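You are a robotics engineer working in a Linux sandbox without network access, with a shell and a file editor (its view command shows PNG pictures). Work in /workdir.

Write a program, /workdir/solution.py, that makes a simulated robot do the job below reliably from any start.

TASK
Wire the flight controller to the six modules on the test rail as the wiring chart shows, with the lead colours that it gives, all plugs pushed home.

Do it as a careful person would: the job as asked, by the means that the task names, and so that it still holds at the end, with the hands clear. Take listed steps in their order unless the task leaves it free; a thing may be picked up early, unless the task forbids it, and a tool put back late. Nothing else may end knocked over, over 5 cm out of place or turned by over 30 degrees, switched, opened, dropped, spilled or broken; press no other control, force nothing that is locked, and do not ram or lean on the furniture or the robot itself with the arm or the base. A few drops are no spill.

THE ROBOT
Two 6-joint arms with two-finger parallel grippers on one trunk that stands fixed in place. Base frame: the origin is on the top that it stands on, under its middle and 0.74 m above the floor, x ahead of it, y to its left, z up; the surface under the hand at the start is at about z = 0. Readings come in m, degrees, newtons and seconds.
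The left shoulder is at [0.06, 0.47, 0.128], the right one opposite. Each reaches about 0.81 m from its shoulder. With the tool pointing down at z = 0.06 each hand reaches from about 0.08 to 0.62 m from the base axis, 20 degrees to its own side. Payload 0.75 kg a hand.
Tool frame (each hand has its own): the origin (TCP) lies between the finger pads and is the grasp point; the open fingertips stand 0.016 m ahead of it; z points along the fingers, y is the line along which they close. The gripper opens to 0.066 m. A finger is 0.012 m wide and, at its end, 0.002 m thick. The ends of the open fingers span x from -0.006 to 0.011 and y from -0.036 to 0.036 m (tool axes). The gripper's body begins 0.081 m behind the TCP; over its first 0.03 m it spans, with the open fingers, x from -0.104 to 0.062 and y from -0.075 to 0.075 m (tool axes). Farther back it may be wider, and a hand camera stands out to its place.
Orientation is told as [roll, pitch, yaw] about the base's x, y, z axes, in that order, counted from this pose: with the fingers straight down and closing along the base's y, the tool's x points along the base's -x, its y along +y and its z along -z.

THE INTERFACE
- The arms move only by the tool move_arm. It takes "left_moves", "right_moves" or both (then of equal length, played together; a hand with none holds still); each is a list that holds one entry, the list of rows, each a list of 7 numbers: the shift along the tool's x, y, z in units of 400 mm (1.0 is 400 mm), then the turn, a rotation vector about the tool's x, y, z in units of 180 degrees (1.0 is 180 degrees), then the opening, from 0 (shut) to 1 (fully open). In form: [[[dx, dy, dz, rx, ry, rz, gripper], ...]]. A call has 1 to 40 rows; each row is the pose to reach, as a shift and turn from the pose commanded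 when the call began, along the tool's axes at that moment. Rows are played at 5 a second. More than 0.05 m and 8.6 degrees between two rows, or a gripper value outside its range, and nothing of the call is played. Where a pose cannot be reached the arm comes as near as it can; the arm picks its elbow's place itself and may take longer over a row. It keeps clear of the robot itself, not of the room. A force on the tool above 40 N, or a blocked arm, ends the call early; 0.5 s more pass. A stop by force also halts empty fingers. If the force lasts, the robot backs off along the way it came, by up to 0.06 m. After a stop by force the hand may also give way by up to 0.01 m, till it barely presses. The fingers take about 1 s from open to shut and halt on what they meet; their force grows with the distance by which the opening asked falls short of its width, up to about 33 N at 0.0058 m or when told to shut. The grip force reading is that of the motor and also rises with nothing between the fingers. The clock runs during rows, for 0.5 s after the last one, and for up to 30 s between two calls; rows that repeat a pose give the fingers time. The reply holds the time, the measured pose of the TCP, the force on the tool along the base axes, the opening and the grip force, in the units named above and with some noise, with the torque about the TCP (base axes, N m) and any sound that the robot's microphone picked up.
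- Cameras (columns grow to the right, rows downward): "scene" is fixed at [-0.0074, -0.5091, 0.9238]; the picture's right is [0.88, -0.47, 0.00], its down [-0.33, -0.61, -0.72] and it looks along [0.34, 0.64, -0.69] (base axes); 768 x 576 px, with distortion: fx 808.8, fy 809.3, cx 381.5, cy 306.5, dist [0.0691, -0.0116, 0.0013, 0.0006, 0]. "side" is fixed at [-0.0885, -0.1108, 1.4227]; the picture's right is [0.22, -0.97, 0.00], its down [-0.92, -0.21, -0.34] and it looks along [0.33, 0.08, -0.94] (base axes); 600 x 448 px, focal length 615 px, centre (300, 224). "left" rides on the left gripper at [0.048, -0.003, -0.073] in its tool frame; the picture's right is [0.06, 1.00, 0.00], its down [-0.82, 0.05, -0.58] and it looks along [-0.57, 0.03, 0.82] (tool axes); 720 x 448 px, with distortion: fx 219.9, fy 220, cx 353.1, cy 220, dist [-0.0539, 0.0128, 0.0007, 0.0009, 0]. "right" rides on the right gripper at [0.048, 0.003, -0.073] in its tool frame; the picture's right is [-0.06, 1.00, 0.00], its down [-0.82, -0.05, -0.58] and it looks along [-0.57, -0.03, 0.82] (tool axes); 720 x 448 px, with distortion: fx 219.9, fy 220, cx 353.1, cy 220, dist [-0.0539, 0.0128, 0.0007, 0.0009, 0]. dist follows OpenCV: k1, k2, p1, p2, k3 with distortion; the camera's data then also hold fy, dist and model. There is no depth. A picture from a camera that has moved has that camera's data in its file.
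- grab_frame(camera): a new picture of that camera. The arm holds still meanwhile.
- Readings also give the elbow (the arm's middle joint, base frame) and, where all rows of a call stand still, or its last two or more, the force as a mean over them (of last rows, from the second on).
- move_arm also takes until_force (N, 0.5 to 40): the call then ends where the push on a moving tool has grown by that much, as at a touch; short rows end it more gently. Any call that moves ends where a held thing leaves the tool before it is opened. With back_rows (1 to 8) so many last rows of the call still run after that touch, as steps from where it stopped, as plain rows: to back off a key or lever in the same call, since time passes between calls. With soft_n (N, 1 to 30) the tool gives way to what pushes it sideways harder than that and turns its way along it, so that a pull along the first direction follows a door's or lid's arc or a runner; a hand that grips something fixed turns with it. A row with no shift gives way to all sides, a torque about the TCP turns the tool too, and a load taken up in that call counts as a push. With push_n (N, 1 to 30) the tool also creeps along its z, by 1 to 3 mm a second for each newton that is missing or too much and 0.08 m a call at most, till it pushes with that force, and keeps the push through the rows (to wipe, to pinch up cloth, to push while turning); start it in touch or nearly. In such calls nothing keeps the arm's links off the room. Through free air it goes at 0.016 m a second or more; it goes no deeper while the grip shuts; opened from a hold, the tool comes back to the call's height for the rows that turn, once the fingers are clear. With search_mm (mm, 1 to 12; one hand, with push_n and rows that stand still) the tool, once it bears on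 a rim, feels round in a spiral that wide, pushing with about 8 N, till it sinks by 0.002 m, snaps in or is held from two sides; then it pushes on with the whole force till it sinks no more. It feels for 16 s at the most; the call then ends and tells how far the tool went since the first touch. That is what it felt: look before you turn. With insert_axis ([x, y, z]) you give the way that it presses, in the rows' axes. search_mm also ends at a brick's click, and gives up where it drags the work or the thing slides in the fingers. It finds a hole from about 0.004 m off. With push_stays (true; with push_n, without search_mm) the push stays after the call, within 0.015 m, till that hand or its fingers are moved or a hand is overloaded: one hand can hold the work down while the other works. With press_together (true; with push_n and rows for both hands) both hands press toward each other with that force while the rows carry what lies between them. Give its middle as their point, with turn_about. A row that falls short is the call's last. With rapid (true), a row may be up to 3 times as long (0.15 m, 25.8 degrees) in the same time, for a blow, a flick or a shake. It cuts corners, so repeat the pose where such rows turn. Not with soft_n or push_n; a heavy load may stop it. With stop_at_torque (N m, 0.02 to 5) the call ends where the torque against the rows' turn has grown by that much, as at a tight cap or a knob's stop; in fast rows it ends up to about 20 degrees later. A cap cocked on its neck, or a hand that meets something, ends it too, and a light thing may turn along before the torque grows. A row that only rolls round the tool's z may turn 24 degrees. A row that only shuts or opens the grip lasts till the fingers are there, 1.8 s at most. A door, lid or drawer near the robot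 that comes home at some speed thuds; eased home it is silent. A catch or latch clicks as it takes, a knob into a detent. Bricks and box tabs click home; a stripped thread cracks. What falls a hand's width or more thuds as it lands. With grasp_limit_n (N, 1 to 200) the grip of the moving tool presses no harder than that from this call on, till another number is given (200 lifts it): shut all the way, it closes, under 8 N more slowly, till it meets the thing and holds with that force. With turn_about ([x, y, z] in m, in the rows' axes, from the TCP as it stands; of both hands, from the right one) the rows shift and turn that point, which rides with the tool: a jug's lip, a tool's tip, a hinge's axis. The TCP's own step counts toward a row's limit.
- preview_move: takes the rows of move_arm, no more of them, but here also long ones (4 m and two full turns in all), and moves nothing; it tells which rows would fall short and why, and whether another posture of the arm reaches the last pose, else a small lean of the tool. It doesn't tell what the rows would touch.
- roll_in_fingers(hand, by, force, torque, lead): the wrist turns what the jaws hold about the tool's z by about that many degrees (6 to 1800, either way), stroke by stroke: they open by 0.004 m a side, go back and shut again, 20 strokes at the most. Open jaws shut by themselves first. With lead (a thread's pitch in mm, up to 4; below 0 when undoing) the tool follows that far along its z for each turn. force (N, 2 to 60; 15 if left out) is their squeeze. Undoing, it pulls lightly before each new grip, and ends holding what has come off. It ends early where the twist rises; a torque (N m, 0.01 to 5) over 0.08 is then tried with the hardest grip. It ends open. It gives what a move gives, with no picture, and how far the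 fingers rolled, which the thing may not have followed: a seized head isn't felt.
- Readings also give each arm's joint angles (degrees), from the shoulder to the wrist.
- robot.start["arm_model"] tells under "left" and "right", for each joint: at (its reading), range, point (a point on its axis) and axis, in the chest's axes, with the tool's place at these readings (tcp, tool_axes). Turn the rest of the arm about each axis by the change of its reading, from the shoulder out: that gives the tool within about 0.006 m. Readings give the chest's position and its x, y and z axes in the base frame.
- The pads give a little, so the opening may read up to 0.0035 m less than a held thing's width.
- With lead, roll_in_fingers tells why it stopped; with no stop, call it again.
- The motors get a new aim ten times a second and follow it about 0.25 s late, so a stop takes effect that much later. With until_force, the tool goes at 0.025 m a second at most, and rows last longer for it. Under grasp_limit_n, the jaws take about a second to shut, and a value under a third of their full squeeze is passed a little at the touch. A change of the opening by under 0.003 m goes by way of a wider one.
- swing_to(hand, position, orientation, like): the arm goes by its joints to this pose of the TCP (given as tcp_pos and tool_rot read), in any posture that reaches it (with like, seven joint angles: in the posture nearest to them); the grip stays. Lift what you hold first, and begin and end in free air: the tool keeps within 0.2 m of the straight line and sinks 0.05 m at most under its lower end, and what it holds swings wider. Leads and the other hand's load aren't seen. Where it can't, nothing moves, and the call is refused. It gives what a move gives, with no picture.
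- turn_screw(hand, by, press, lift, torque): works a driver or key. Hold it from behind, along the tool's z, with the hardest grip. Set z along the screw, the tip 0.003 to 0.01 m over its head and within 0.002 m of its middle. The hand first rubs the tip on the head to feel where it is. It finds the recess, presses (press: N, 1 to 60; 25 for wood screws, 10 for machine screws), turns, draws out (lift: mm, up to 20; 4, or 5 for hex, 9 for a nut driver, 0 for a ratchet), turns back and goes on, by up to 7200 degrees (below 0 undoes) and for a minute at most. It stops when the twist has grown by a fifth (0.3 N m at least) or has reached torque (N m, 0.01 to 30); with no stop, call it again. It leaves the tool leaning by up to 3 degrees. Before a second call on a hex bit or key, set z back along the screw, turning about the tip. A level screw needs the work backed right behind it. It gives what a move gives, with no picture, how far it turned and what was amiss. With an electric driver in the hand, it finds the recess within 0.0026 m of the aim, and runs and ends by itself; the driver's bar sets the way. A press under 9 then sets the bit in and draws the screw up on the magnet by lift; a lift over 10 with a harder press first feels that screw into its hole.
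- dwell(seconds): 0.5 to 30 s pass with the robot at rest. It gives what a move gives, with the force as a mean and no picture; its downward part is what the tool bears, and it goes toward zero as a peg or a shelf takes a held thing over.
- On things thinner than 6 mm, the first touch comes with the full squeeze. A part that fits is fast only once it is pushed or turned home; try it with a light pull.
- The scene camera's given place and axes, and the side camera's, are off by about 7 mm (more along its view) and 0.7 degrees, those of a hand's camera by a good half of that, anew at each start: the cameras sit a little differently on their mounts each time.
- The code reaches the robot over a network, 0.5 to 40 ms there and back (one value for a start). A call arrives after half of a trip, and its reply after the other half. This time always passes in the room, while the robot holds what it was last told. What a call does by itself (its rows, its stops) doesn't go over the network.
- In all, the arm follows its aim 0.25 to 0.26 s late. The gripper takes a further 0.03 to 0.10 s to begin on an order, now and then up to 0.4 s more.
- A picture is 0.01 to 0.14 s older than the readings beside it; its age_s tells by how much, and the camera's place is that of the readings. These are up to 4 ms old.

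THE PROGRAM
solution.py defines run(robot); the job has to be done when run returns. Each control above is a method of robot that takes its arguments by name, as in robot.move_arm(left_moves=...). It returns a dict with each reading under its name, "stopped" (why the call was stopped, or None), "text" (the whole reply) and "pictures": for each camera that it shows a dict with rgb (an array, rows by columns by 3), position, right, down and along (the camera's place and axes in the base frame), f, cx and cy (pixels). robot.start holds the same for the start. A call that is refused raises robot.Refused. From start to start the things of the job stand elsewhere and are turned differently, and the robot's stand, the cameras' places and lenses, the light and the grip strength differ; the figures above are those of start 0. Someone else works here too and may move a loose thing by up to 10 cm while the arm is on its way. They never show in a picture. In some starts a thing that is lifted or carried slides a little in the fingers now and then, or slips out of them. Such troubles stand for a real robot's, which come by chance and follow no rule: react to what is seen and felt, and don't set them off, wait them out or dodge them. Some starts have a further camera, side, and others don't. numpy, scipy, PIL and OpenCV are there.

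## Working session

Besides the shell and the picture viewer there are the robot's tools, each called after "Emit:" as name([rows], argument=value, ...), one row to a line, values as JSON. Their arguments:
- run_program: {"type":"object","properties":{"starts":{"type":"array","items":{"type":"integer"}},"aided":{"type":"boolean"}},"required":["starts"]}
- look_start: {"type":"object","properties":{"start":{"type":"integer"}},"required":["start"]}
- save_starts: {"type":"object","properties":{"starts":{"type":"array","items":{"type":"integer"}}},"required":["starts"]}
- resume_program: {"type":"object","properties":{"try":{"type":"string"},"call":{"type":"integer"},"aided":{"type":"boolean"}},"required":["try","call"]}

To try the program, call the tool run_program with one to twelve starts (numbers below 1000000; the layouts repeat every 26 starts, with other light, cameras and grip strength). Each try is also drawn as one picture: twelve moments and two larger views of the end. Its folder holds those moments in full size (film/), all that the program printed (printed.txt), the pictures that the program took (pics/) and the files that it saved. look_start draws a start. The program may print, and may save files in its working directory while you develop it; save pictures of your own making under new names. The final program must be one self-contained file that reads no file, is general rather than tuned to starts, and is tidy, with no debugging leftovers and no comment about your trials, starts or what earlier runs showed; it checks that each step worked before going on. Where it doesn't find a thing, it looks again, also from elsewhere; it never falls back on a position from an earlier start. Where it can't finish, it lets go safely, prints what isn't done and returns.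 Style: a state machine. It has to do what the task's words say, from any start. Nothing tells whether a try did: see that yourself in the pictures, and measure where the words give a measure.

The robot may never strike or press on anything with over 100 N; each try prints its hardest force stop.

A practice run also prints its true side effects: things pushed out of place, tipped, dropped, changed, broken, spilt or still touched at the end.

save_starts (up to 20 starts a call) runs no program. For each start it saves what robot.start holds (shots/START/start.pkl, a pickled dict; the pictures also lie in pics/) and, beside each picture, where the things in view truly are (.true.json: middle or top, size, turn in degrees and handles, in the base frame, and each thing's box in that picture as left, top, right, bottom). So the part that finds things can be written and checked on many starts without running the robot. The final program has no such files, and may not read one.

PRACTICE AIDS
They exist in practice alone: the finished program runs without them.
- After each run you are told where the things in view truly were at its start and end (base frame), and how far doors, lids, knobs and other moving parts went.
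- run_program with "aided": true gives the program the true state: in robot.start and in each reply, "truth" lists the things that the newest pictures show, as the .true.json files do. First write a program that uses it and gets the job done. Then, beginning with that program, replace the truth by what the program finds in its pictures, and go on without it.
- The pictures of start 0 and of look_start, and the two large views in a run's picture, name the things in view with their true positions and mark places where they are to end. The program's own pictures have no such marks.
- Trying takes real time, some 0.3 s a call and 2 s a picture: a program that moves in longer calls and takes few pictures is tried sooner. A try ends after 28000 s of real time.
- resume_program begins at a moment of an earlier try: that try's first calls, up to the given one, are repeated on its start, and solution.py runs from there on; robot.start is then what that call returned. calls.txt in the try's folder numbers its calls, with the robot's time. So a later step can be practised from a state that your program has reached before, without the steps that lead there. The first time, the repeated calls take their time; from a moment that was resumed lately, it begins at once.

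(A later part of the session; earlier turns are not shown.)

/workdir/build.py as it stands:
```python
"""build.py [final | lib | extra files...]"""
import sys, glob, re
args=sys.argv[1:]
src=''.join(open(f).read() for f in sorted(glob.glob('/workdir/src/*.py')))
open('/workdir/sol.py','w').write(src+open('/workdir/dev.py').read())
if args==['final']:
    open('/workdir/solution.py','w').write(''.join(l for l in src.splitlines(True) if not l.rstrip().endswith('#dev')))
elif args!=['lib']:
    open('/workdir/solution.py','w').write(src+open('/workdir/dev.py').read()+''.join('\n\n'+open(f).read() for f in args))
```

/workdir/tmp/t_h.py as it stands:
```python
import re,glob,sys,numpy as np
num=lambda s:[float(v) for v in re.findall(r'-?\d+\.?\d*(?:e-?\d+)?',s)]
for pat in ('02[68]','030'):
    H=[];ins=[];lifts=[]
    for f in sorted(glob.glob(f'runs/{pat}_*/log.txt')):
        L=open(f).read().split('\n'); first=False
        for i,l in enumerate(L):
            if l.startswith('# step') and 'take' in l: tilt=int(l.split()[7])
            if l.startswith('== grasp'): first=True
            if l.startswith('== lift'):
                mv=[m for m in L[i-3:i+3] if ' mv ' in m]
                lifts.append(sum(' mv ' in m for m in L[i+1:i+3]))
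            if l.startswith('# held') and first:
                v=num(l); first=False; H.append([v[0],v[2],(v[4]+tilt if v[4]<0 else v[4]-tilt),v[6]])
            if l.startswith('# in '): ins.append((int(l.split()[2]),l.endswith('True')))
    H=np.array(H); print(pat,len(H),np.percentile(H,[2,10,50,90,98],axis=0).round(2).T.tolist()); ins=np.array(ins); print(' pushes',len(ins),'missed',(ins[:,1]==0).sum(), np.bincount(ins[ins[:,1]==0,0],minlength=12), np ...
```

Emit:
run_program(starts=[151,152,153,168,169,182,165,166])

```text
start 151: the program ran to its end; ended at 1112 s after 813 calls; force stops 0; side effects: none; picture: runs/031_start151/film.png
truly, at the start (base frame, m): blue signal lead middle [0.262, 0.218, 0.002]; blue signal plug middle [0.36, 0.252, 0.005], turned -83.0 degrees; blue signal plug middle [0.366, 0.208, 0.005], turned -83.0 degrees; yellow signal lead middle [0.329, -0.01, 0.002]; yellow signal plug middle [0.432, -0.007, 0.005], turned -101.0 degrees; yellow signal plug middle [0.424, -0.05, 0.005], turned -101.0 degrees; green signal lead middle [0.325, 0.493, 0.002]; green signal plug middle [0.424, 0.462, 0.005], turned -120.0 degrees; green signal plug middle [0.403, 0.423, 0.005], turned -120.0 degrees; white signal lead middle [0.259, 0.049, 0.002]; white signal plug middle [0.36, 0.073, 0.005], turned -89.0 degrees; white signal plug middle [0.361, 0.029, 0.005], turned -89.0 degrees; orange signal lead middle [0.342, 0.352, 0.002]; orange signal plug middle [0.443, 0.327, 0.005], turned -116.0 degrees; orange signal plug middle [0.423, 0.288, 0.005], turned -116.0 degrees; red signal lead middle [0.324, 0.172, 0.002]
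truly, at the end (base frame, m): blue signal lead middle [0.401, 0.292, 0.012]; blue signal plug middle [0.462, 0.437, 0.022], turned -90.0 degrees; blue signal plug middle [0.462, 0.148, 0.022], turned -90.0 degrees; yellow signal lead middle [0.367, 0.307, 0.011]; yellow signal plug middle [0.462, 0.382, 0.022], turned -90.0 degrees; yellow signal plug middle [0.462, 0.235, 0.022], turned -90.0 degrees; green signal lead middle [0.367, 0.255, 0.011]; green signal plug middle [0.462, 0.327, 0.022], turned -90.0 degrees; green signal plug middle [0.462, 0.177, 0.022], turned -90.0 degrees; white signal lead middle [0.376, 0.16, 0.008]; white signal plug middle [0.462, 0.264, 0.022], turned -90.0 degrees; white signal plug middle [0.462, 0.057, 0.022], turned -90.0 degrees; orange signal lead middle [0.364, 0.063, 0.01]; orange signal plug middle [0.462, 0.119, 0.022], turned -90.0 degrees; orange signal plug middle [0.462, 0.002, 0.022], turned -90.0 degrees; red signal lead middle [0.39, 0.074, 0.009]
All six leads are wired.

start 152: the program ran to its end; ended at 1309 s after 929 calls; force stops 0; side effects: none; picture: runs/031_start152/film.png
truly, at the start (base frame, m): blue signal lead middle [0.328, 0.216, 0.002]; blue signal plug middle [0.426, 0.249, 0.005], turned -83.0 degrees; blue signal plug middle [0.431, 0.206, 0.005], turned -83.0 degrees; yellow signal lead middle [0.266, -0.093, 0.002]; yellow signal plug middle [0.335, -0.016, 0.005], turned -54.0 degrees; yellow signal plug middle [0.361, -0.052, 0.005], turned -54.0 degrees; green signal lead middle [0.239, 0.33, 0.003]; green signal plug middle [0.334, 0.37, 0.005], turned -80.0 degrees; green signal plug middle [0.342, 0.327, 0.005], turned -80.0 degrees; white signal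 lead middle [0.336, 0.093, 0.003]; white signal plug middle [0.428, 0.051, 0.005], turned -128.0 degrees; white signal plug middle [0.404, 0.013, 0.005], turned -126.0 degrees; orange signal lead middle [0.316, 0.374, 0.002]; orange signal plug middle [0.419, 0.364, 0.005], turned -108.0 degrees; orange signal plug middle [0.405, 0.322, 0.005], turned -108.0 degrees; red signal lead middle [0.279, 0.118, 0.003]
truly, at the end (base frame, m): blue signal lead middle [0.4, 0.293, 0.016]; blue signal plug middle [0.462, 0.437, 0.022], turned -90.0 degrees; blue signal plug middle [0.462, 0.148, 0.023], turned -91.0 degrees; yellow signal lead middle [0.367, 0.309, 0.008]; yellow signal plug middle [0.462, 0.382, 0.022], turned -90.0 degrees; yellow signal plug middle [0.462, 0.235, 0.022], turned -90.0 degrees; green signal lead middle [0.367, 0.249, 0.014]; green signal plug middle [0.462, 0.327, 0.022], turned -90.0 degrees; green signal plug middle [0.462, 0.177, 0.022], turned -90.0 degrees; white signal lead middle [0.378, 0.163, 0.009]; white signal plug middle [0.462, 0.264, 0.022], turned -90.0 degrees; white signal plug middle [0.462, 0.057, 0.021], turned -91.0 degrees; orange signal lead middle [0.364, 0.06, 0.01]; orange signal plug middle [0.462, 0.119, 0.022], turned -90.0 degrees; orange signal plug middle [0.462, 0.002, 0.022], turned -90.0 degrees; red signal lead middle [0.389, 0.075, 0.01]
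white lead: the fingers didn't get its cable alone
All six leads are wired.

start 153: the program ran to its end; ended at 1103 s after 801 calls; force stops 0; side effects: none; picture: runs/031_start153/film.png
truly, at the start (base frame, m): blue signal lead middle [0.336, 0.23, 0.006]; blue signal plug middle [0.436, 0.25, 0.005], turned -88.0 degrees; blue signal plug middle [0.437, 0.206, 0.005], turned -88.0 degrees; yellow signal lead middle [0.312, 0.0, 0.002]; yellow signal plug middle [0.416, 0.0, 0.005], turned -102.0 degrees; yellow signal plug middle [0.407, -0.043, 0.005], turned -102.0 degrees; green signal lead middle [0.27, 0.422, 0.002]; green signal plug middle [0.373, 0.417, 0.005], turned -105.0 degrees; green signal plug middle [0.362, 0.375, 0.005], turned -105.0 degrees; white signal lead middle [0.25, 0.096, 0.002]; white signal plug middle [0.353, 0.09, 0.005], turned -106.0 degrees; white signal plug middle [0.341, 0.047, 0.005], turned -106.0 degrees; orange signal lead middle [0.253, 0.253, 0.002]; orange signal plug middle [0.355, 0.233, 0.005], turned -113.0 degrees; orange signal plug middle [0.337, 0.193, 0.005], turned -113.0 degrees; red signal lead middle [0.344, 0.139, 0.002]
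truly, at the end (base frame, m): blue signal lead middle [0.4, 0.293, 0.011]; blue signal plug middle [0.462, 0.437, 0.022], turned -90.0 degrees; blue signal plug middle [0.462, 0.148, 0.022], turned -90.0 degrees; yellow signal lead middle [0.367, 0.307, 0.01]; yellow signal plug middle [0.462, 0.382, 0.022], turned -90.0 degrees; yellow signal plug middle [0.462, 0.235, 0.022], turned -90.0 degrees; green signal lead middle [0.368, 0.258, 0.012]; green signal plug middle [0.462, 0.177, 0.022], turned 90.0 degrees; green signal plug middle [0.462, 0.327, 0.023], turned 90.0 degrees; white signal lead middle [0.375, 0.16, 0.009]; white signal plug middle [0.462, 0.264, 0.022], turned -90.0 degrees; white signal plug middle [0.462, 0.057, 0.022], turned -91.0 degrees; orange signal lead middle [0.364, 0.06, 0.011]; orange signal plug middle [0.462, 0.119, 0.022], turned -90.0 degrees; orange signal plug middle [0.462, 0.002, 0.023], turned -91.0 degrees; red signal lead middle [0.389, 0.08, 0.012]
All six leads are wired.

start 168: the program ran to its end; ended at 1140 s after 831 calls; force stops 0; side effects: none; picture: runs/031_start168/film.png
truly, at the start (base frame, m): blue signal lead middle [0.3, 0.207, 0.002]; blue signal plug middle [0.393, 0.253, 0.005], turned -76.0 degrees; blue signal plug middle [0.404, 0.21, 0.005], turned -76.0 degrees; yellow signal lead middle [0.169, 0.052, 0.003]; yellow signal plug middle [0.26, 0.101, 0.005], turned -74.0 degrees; yellow signal plug middle [0.272, 0.059, 0.005], turned -74.0 degrees; green signal lead middle [0.211, 0.345, 0.002]; green signal plug middle [0.312, 0.367, 0.005], turned -90.0 degrees; green signal plug middle [0.312, 0.323, 0.005], turned -90.0 degrees; white signal lead middle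 [0.251, 0.043, 0.002]; white signal plug middle [0.348, 0.079, 0.005], turned -82.0 degrees; white signal plug middle [0.354, 0.035, 0.005], turned -82.0 degrees; orange signal lead middle [0.284, 0.345, 0.006]; orange signal plug middle [0.386, 0.337, 0.005], turned -106.0 degrees; orange signal plug middle [0.374, 0.294, 0.005], turned -106.0 degrees; red signal lead middle [0.224, 0.148, 0.002]
truly, at the end (base frame, m): blue signal lead middle [0.352, 0.292, 0.009]; blue signal plug middle [0.412, 0.437, 0.022], turned -90.0 degrees; blue signal plug middle [0.412, 0.148, 0.022], turned -90.0 degrees; yellow signal lead middle [0.317, 0.302, 0.012]; yellow signal plug middle [0.412, 0.235, 0.022], turned 90.0 degrees; yellow signal plug middle [0.412, 0.382, 0.022], turned 90.0 degrees; green signal lead middle [0.318, 0.244, 0.01]; green signal plug middle [0.412, 0.327, 0.022], turned -90.0 degrees; green signal plug middle [0.412, 0.177, 0.022], turned -90.0 degrees; white signal lead middle [0.325, 0.16, 0.011]; white signal plug middle [0.412, 0.264, 0.022], turned -90.0 degrees; white signal plug middle [0.412, 0.057, 0.022], turned -90.0 degrees; orange signal lead middle [0.315, 0.063, 0.012]; orange signal plug middle [0.412, 0.119, 0.022], turned -90.0 degrees; orange signal plug middle [0.412, 0.002, 0.022], turned -90.0 degrees; red signal lead middle [0.338, 0.076, 0.011]
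orange lead: the fingers didn't get its cable alone
All six leads are wired.

start 169: the program ran to its end; ended at 1162 s after 842 calls; force stops 0; side effects: none; picture: runs/031_start169/film.png
truly, at the start (base frame, m): blue signal lead middle [0.287, 0.259, 0.002]; blue signal plug middle [0.391, 0.252, 0.005], turned -106.0 degrees; blue signal plug middle [0.378, 0.21, 0.005], turned -106.0 degrees; yellow signal lead middle [0.345, -0.089, 0.002]; yellow signal plug middle [0.446, -0.067, 0.005], turned -90.0 degrees; yellow signal plug middle [0.447, -0.111, 0.005], turned -90.0 degrees; green signal lead middle [0.286, 0.399, 0.003]; green signal plug middle [0.382, 0.438, 0.005], turned -79.0 degrees; green signal plug middle [0.389, 0.396, 0.005], turned -83.0 degrees; white signal lead middle [0.295, 0.063, 0.002]; white signal plug middle [0.397, 0.08, 0.005], turned -93.0 degrees; white signal plug middle [0.395, 0.036, 0.005], turned -93.0 degrees; orange signal lead middle [0.267, 0.347, 0.003]; orange signal plug middle [0.369, 0.34, 0.005], turned -104.0 degrees; orange signal plug middle [0.36, 0.298, 0.005], turned -106.0 degrees; red signal lead middle [0.312, 0.17, 0.002]
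truly, at the end (base frame, m): blue signal lead middle [0.401, 0.292, 0.011]; blue signal plug middle [0.462, 0.437, 0.022], turned -90.0 degrees; blue signal plug middle [0.462, 0.148, 0.022], turned -90.0 degrees; yellow signal lead middle [0.367, 0.303, 0.011]; yellow signal plug middle [0.462, 0.382, 0.022], turned -90.0 degrees; yellow signal plug middle [0.462, 0.235, 0.022], turned -90.0 degrees; green signal lead middle [0.367, 0.247, 0.011]; green signal plug middle [0.462, 0.327, 0.022], turned -90.0 degrees; green signal plug middle [0.462, 0.177, 0.022], turned -90.0 degrees; white signal lead middle [0.376, 0.16, 0.008]; white signal plug middle [0.462, 0.264, 0.022], turned -90.0 degrees; white signal plug middle [0.462, 0.057, 0.022], turned -90.0 degrees; orange signal lead middle [0.365, 0.054, 0.01]; orange signal plug middle [0.462, 0.119, 0.022], turned -90.0 degrees; orange signal plug middle [0.462, 0.002, 0.022], turned -90.0 degrees; red signal lead middle [0.389, 0.078, 0.014]
orange lead: the fingers didn't get down beside its plug
orange lead: its plug didn't go in
All six leads are wired.

start 182: the program ran to its end; ended at 1128 s after 824 calls; force stops 0; side effects: none; picture: runs/031_start182/film.png
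truly, at the start (base frame, m): blue signal lead middle [0.308, 0.17, 0.005]; blue signal plug middle [0.389, 0.229, 0.005], turned -71.0 degrees; blue signal plug middle [0.399, 0.214, 0.005], turned -52.0 degrees; yellow signal lead middle [0.479, -0.048, 0.023]; yellow signal plug middle [0.564, -0.054, 0.005], turned -130.0 degrees; yellow signal plug middle [0.562, -0.094, 0.006], turned -132.0 degrees; green signal lead middle [0.342, 0.481, 0.002]; green signal plug middle [0.439, 0.444, 0.005], turned -123.0 degrees; green signal plug middle [0.415, 0.407, 0.005], turned -123.0 degrees; white signal lead middle [0.222, 0.163, 0.003]; white signal plug middle [0.31, 0.024, 0.005], turned -155.0 degrees; white signal plug middle [0.07, 0.225, 0.005], turned 67.0 degrees; orange signal lead middle [0.337, 0.281, 0.002]; orange signal plug middle [0.431, 0.303, 0.005], turned -76.0 degrees; orange signal plug middle [0.442, 0.26, 0.005], turned -76.0 degrees; red signal lead middle [0.337, 0.14, 0.003]
truly, at the end (base frame, m): blue signal lead middle [0.401, 0.293, 0.011]; blue signal plug middle [0.462, 0.437, 0.022], turned -90.0 degrees; blue signal plug middle [0.462, 0.148, 0.022], turned -90.0 degrees; yellow signal lead middle [0.378, 0.286, 0.02]; yellow signal plug middle [0.462, 0.382, 0.022], turned -90.0 degrees; yellow signal plug middle [0.462, 0.235, 0.022], turned -90.0 degrees; green signal lead middle [0.367, 0.252, 0.014]; green signal plug middle [0.462, 0.327, 0.022], turned -90.0 degrees; green signal plug middle [0.462, 0.177, 0.022], turned -90.0 degrees; white signal lead middle [0.375, 0.161, 0.012]; white signal plug middle [0.462, 0.057, 0.022], turned 89.0 degrees; white signal plug middle [0.462, 0.264, 0.022], turned 91.0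 degrees; orange signal lead middle [0.367, 0.078, 0.009]; orange signal plug middle [0.462, 0.119, 0.022], turned -90.0 degrees; orange signal plug middle [0.462, 0.003, 0.022], turned -92.0 degrees; red signal lead middle [0.387, 0.079, 0.015]
All six leads are wired.

start 165: the program ran to its end; ended at 1080 s after 807 calls; force stops 0; side effects: none; picture: runs/031_start165/film.png
truly, at the start (base frame, m): blue signal lead middle [0.333, 0.233, 0.002]; blue signal plug middle [0.432, 0.266, 0.005], turned -84.0 degrees; blue signal plug middle [0.436, 0.222, 0.005], turned -84.0 degrees; yellow signal lead middle [0.355, -0.085, 0.002]; yellow signal plug middle [0.431, -0.014, 0.005], turned -59.0 degrees; yellow signal plug middle [0.454, -0.052, 0.005], turned -59.0 degrees; green signal lead middle [0.263, 0.368, 0.002]; green signal plug middle [0.343, 0.434, 0.005], turned -63.0 degrees; green signal plug middle [0.363, 0.395, 0.005], turned -63.0 degrees; white signal lead middle [0.343, 0.082, 0.002]; white signal plug middle [0.446, 0.081, 0.005], turned -103.0 degrees; white signal plug middle [0.436, 0.039, 0.005], turned -103.0 degrees; orange signal lead middle [0.334, 0.416, 0.006]; orange signal plug middle [0.433, 0.399, 0.005], turned -109.0 degrees; orange signal plug middle [0.419, 0.357, 0.005], turned -109.0 degrees; red signal lead middle [0.297, 0.144, 0.002]
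truly, at the end (base frame, m): blue signal lead middle [0.4, 0.292, 0.014]; blue signal plug middle [0.462, 0.437, 0.022], turned -90.0 degrees; blue signal plug middle [0.462, 0.148, 0.022], turned -90.0 degrees; yellow signal lead middle [0.367, 0.306, 0.01]; yellow signal plug middle [0.462, 0.382, 0.022], turned -90.0 degrees; yellow signal plug middle [0.462, 0.235, 0.022], turned -90.0 degrees; green signal lead middle [0.367, 0.252, 0.009]; green signal plug middle [0.462, 0.327, 0.022], turned -90.0 degrees; green signal plug middle [0.462, 0.177, 0.022], turned -90.0 degrees; white signal lead middle [0.377, 0.161, 0.01]; white signal plug middle [0.462, 0.264, 0.022], turned -90.0 degrees; white signal plug middle [0.462, 0.057, 0.022], turned -91.0 degrees; orange signal lead middle [0.365, 0.066, 0.011]; orange signal plug middle [0.462, 0.119, 0.022], turned -90.0 degrees; orange signal plug middle [0.462, 0.002, 0.021], turned -90.0 degrees; red signal lead middle [0.386, 0.078, 0.018]
All six leads are wired.

start 166: the program ran to its end; ended at 1075 s after 778 calls; force stops 0; side effects: none; picture: runs/031_start166/film.png
truly, at the start (base frame, m): blue signal lead middle [0.344, 0.248, 0.002]; blue signal plug middle [0.448, 0.247, 0.005], turned -103.0 degrees; blue signal plug middle [0.438, 0.204, 0.005], turned -103.0 degrees; yellow signal lead middle [0.284, 0.0, 0.002]; yellow signal plug middle [0.382, -0.033, 0.005], turned -121.0 degrees; yellow signal plug middle [0.36, -0.07, 0.005], turned -121.0 degrees; green signal lead middle [0.336, 0.455, 0.002]; green signal plug middle [0.438, 0.474, 0.005], turned -92.0 degrees; green signal plug middle [0.436, 0.43, 0.005], turned -92.0 degrees; white signal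 lead middle [0.222, 0.151, 0.002]; white signal plug middle [0.325, 0.146, 0.005], turned -105.0 degrees; white signal plug middle [0.314, 0.104, 0.005], turned -105.0 degrees; orange signal lead middle [0.301, 0.328, 0.002]; orange signal plug middle [0.405, 0.328, 0.005], turned -102.0 degrees; orange signal plug middle [0.396, 0.285, 0.005], turned -102.0 degrees; red signal lead middle [0.345, 0.094, 0.004]
truly, at the end (base frame, m): blue signal lead middle [0.401, 0.292, 0.011]; blue signal plug middle [0.462, 0.437, 0.022], turned -90.0 degrees; blue signal plug middle [0.462, 0.148, 0.022], turned -90.0 degrees; yellow signal lead middle [0.367, 0.307, 0.011]; yellow signal plug middle [0.462, 0.382, 0.022], turned -90.0 degrees; yellow signal plug middle [0.462, 0.235, 0.022], turned -90.0 degrees; green signal lead middle [0.367, 0.251, 0.01]; green signal plug middle [0.462, 0.327, 0.022], turned -90.0 degrees; green signal plug middle [0.462, 0.177, 0.022], turned -90.0 degrees; white signal lead middle [0.375, 0.159, 0.009]; white signal plug middle [0.462, 0.264, 0.022], turned -90.0 degrees; white signal plug middle [0.462, 0.057, 0.022], turned -90.0 degrees; orange signal lead middle [0.365, 0.062, 0.012]; orange signal plug middle [0.462, 0.119, 0.022], turned -90.0 degrees; orange signal plug middle [0.462, 0.002, 0.022], turned -90.0 degrees; red signal lead middle [0.387, 0.077, 0.011]
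All six leads are wired.
```

```bash
cd /workdir; sed -i "s/for pat in ('02\[68\]','030')/for pat in ('02[68]','030','031')/" tmp/t_h.py; ./py tmp/t_h.py; for d in runs/031_*; do echo -n "$d "; grep "# verify" $d/log.txt | tail -12 | awk '{if($6>m||NR==1)m=$6; if($7<s||NR==1)s=$7} END{printf "maxgap %s minscore %s ",m,s}'; grep -c FAULT $d/log.txt | tr '\n' ' '; grep -o "heard: [a-z, ]*" $d/log.txt | sort | uniq -c | tr '\n' ' '; grep "^==" $d/log.txt | tail -1; done; grep -A3 "== lift" runs/031_start169/log.txt | cut -c1-120 | tail -24; grep -h -i "left the tool\|out of reach\|blocked" runs/031_*/log.txt | cut -c1-260
```

```text
02[68] 238 [[-1.9, -1.1, 0.2, 1.4, 2.13], [12.7, 13.5, 15.1, 16.9, 17.73], [-10.93, -1.8, -0.5, 0.43, 1.18], [0.83, 0.89, 0.95, 0.98, 0.98]]
 pushes 251 missed 22 [0 0 2 1 0 3 0 0 0 2 8 6] []
030 99 [[-2.02, -1.0, 0.2, 1.12, 1.92], [12.09, 13.44, 15.1, 16.8, 17.31], [-8.16, -1.62, -0.4, 0.22, 9.66], [0.88, 0.91, 0.95, 0.97, 0.98]]
 pushes 106 missed 10 [0 0 0 0 0 0 0 0 0 7 2 1] [  0   2 100]
031 97 [[-2.06, -1.0, 0.2, 1.5, 1.91], [12.8, 13.56, 14.9, 16.18, 17.25], [-2.19, -1.24, -0.6, 0.28, 2.19], [0.86, 0.91, 0.96, 0.98, 0.98]]
 pushes 106 missed 10 [1 0 0 0 0 0 0 0 0 1 6 2] [ 0  2 98]
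runs/031_start151 maxgap 0.8 minscore 0.88 0      12 heard: snap  == report call 813 t 2283 mem [333, 239]
runs/031_start152 maxgap 0.8 minscore 0.89 0      12 heard: snap  == report call 929 t 2647 mem [338, 249]
runs/031_start153 maxgap 0.5 minscore 0.9 0      12 heard: snap  == report call 801 t 2231 mem [330, 243]
runs/031_start165 maxgap 0.7 minscore 0.88 0      12 heard: snap  == report call 807 t 2160 mem [337, 247]
runs/031_start166 maxgap 0.6 minscore 0.86 0      12 heard: snap  == report call 778 t 2246 mem [332, 240]
runs/031_start168 maxgap 0.7 minscore 0.8 0      12 heard: snap  == report call 831 t 2362 mem [362, 249]
runs/031_start169 maxgap 0.4 minscore 0.83 0      12 heard: snap  == report call 842 t 2311 mem [333, 242]
runs/031_start182 maxgap 0.4 minscore 0.85 0      12 heard: snap  == report call 824 t 2400 mem [335, 239]
== lift call 653 t 1881 mem [319, 279]
654 mv l n6 [-279.8  -36.8   29.8] [  0.1 -19.4 -31.4] e[-1.8 -1.8  6.8] F[ 1.8 -5.  -2.4] op12.8 sq32.7  
655 mv l n3 [-280.5  -32.3   58.8] [  0.8 -19.  -31.8] e[ 0.4 -6.4 11.8] F[-0.3 -0.4 -4.9] op12.8 sq33.1  
656 pic left
--
== lift call 697 t 1971 mem [319, 279]
698 mv l n6 [-278.9  -91.2   29.6] [  -0.8  -19.7 -116.9] e[ 1.4 -0.7  9. ] F[ 2.6 -5.4 -3.2] op12.9 sq33.0  
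699 mv l n3 [-281.1  -87.    60.2] [  -1.2  -19.  -116.7] e[ 2.8 -5.4 12.6] F[ 1.1 -0.3 -3.1] op12.9 sq33.1  
== lay_down call 699 t 1976 mem [319, 279]
--
== lift call 726 t 2031 mem [319, 279]
727 mv r n7 [-148.  -147.9   25.4] [ -0.5 -19.7  -8.2] e[ 0.6  2.  26.5] F[ 4.4 12.6 -1.4] op12.7 sq33.3  
728 mv r n4 [-148.2 -148.6   60.5] [ -0.9 -19.6  -8.3] e[ 2.3  1.6 31.9] F[ 1.1  1.1 -4.1] op12.7 sq32.9  
729 pic right
--
== lift call 764 t 2133 mem [319, 279]
765 mv l n6 [-259.1   91.8   29. ] [ -0.1 -19.9  22. ] e[-1.9 -3.   5.1] F[ 2.3 -1.5 -2. ] op12.7 sq32.8  
766 mv l n3 [-260.6   95.7   60.3] [  0.7 -19.9  21.7] e[-0.1 -5.1  7.7] F[ 0.3  0.8 -3.9] op12.7 sq33.0  
767 pic left
--
== lift call 801 t 2223 mem [319, 280]
802 mv l n6 [-236.1  137.    28.7] [ 0.1 -9.6 99.8] e[ 2.5 -3.2  3.3] F[-2.7  2.7 -1. ] op12.8 sq33.2  
803 mv l n4 [-237.2  135.6   62.5] [  0.2  -9.  100.1] e[ 3.9 -3.8  6.7] F[ 0.5  0.5 -3.1] op12.8 sq33.1  
804 pic left
554 mv l n3 [-390.6 -342.6   27.5] [ -0.3 -24.9 -35.2] e[-12.5  -1.1 -10.9] F[ 0.4 -0.2  3.1] op16.4 sq0.1  left hand out of reach, approached as far as the arm can: row 1 (row 1: the arm would meet the robot's body; short by 0.004 m and 0.0 degrees) | the lef
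```

```bash
cd /workdir && python3 build.py final && python3 -m py_compile solution.py && wc solution.py && grep -n "trace(\|#dev\|open(\|pickle" solution.py; awk 'length>150' solution.py | wc -l; free -g; ls runs | tail -12
```

```text
 1863 11683 98186 solution.py
2
               total        used        free      shared  buff/cache   available
Mem:               3           0           2           0           0           3
Swap:              0           0           0
030_start148
030_start149
030_start150
030_start156
031_start151
031_start152
031_start153
031_start165
031_start166
031_start168
031_start169
031_start182
```

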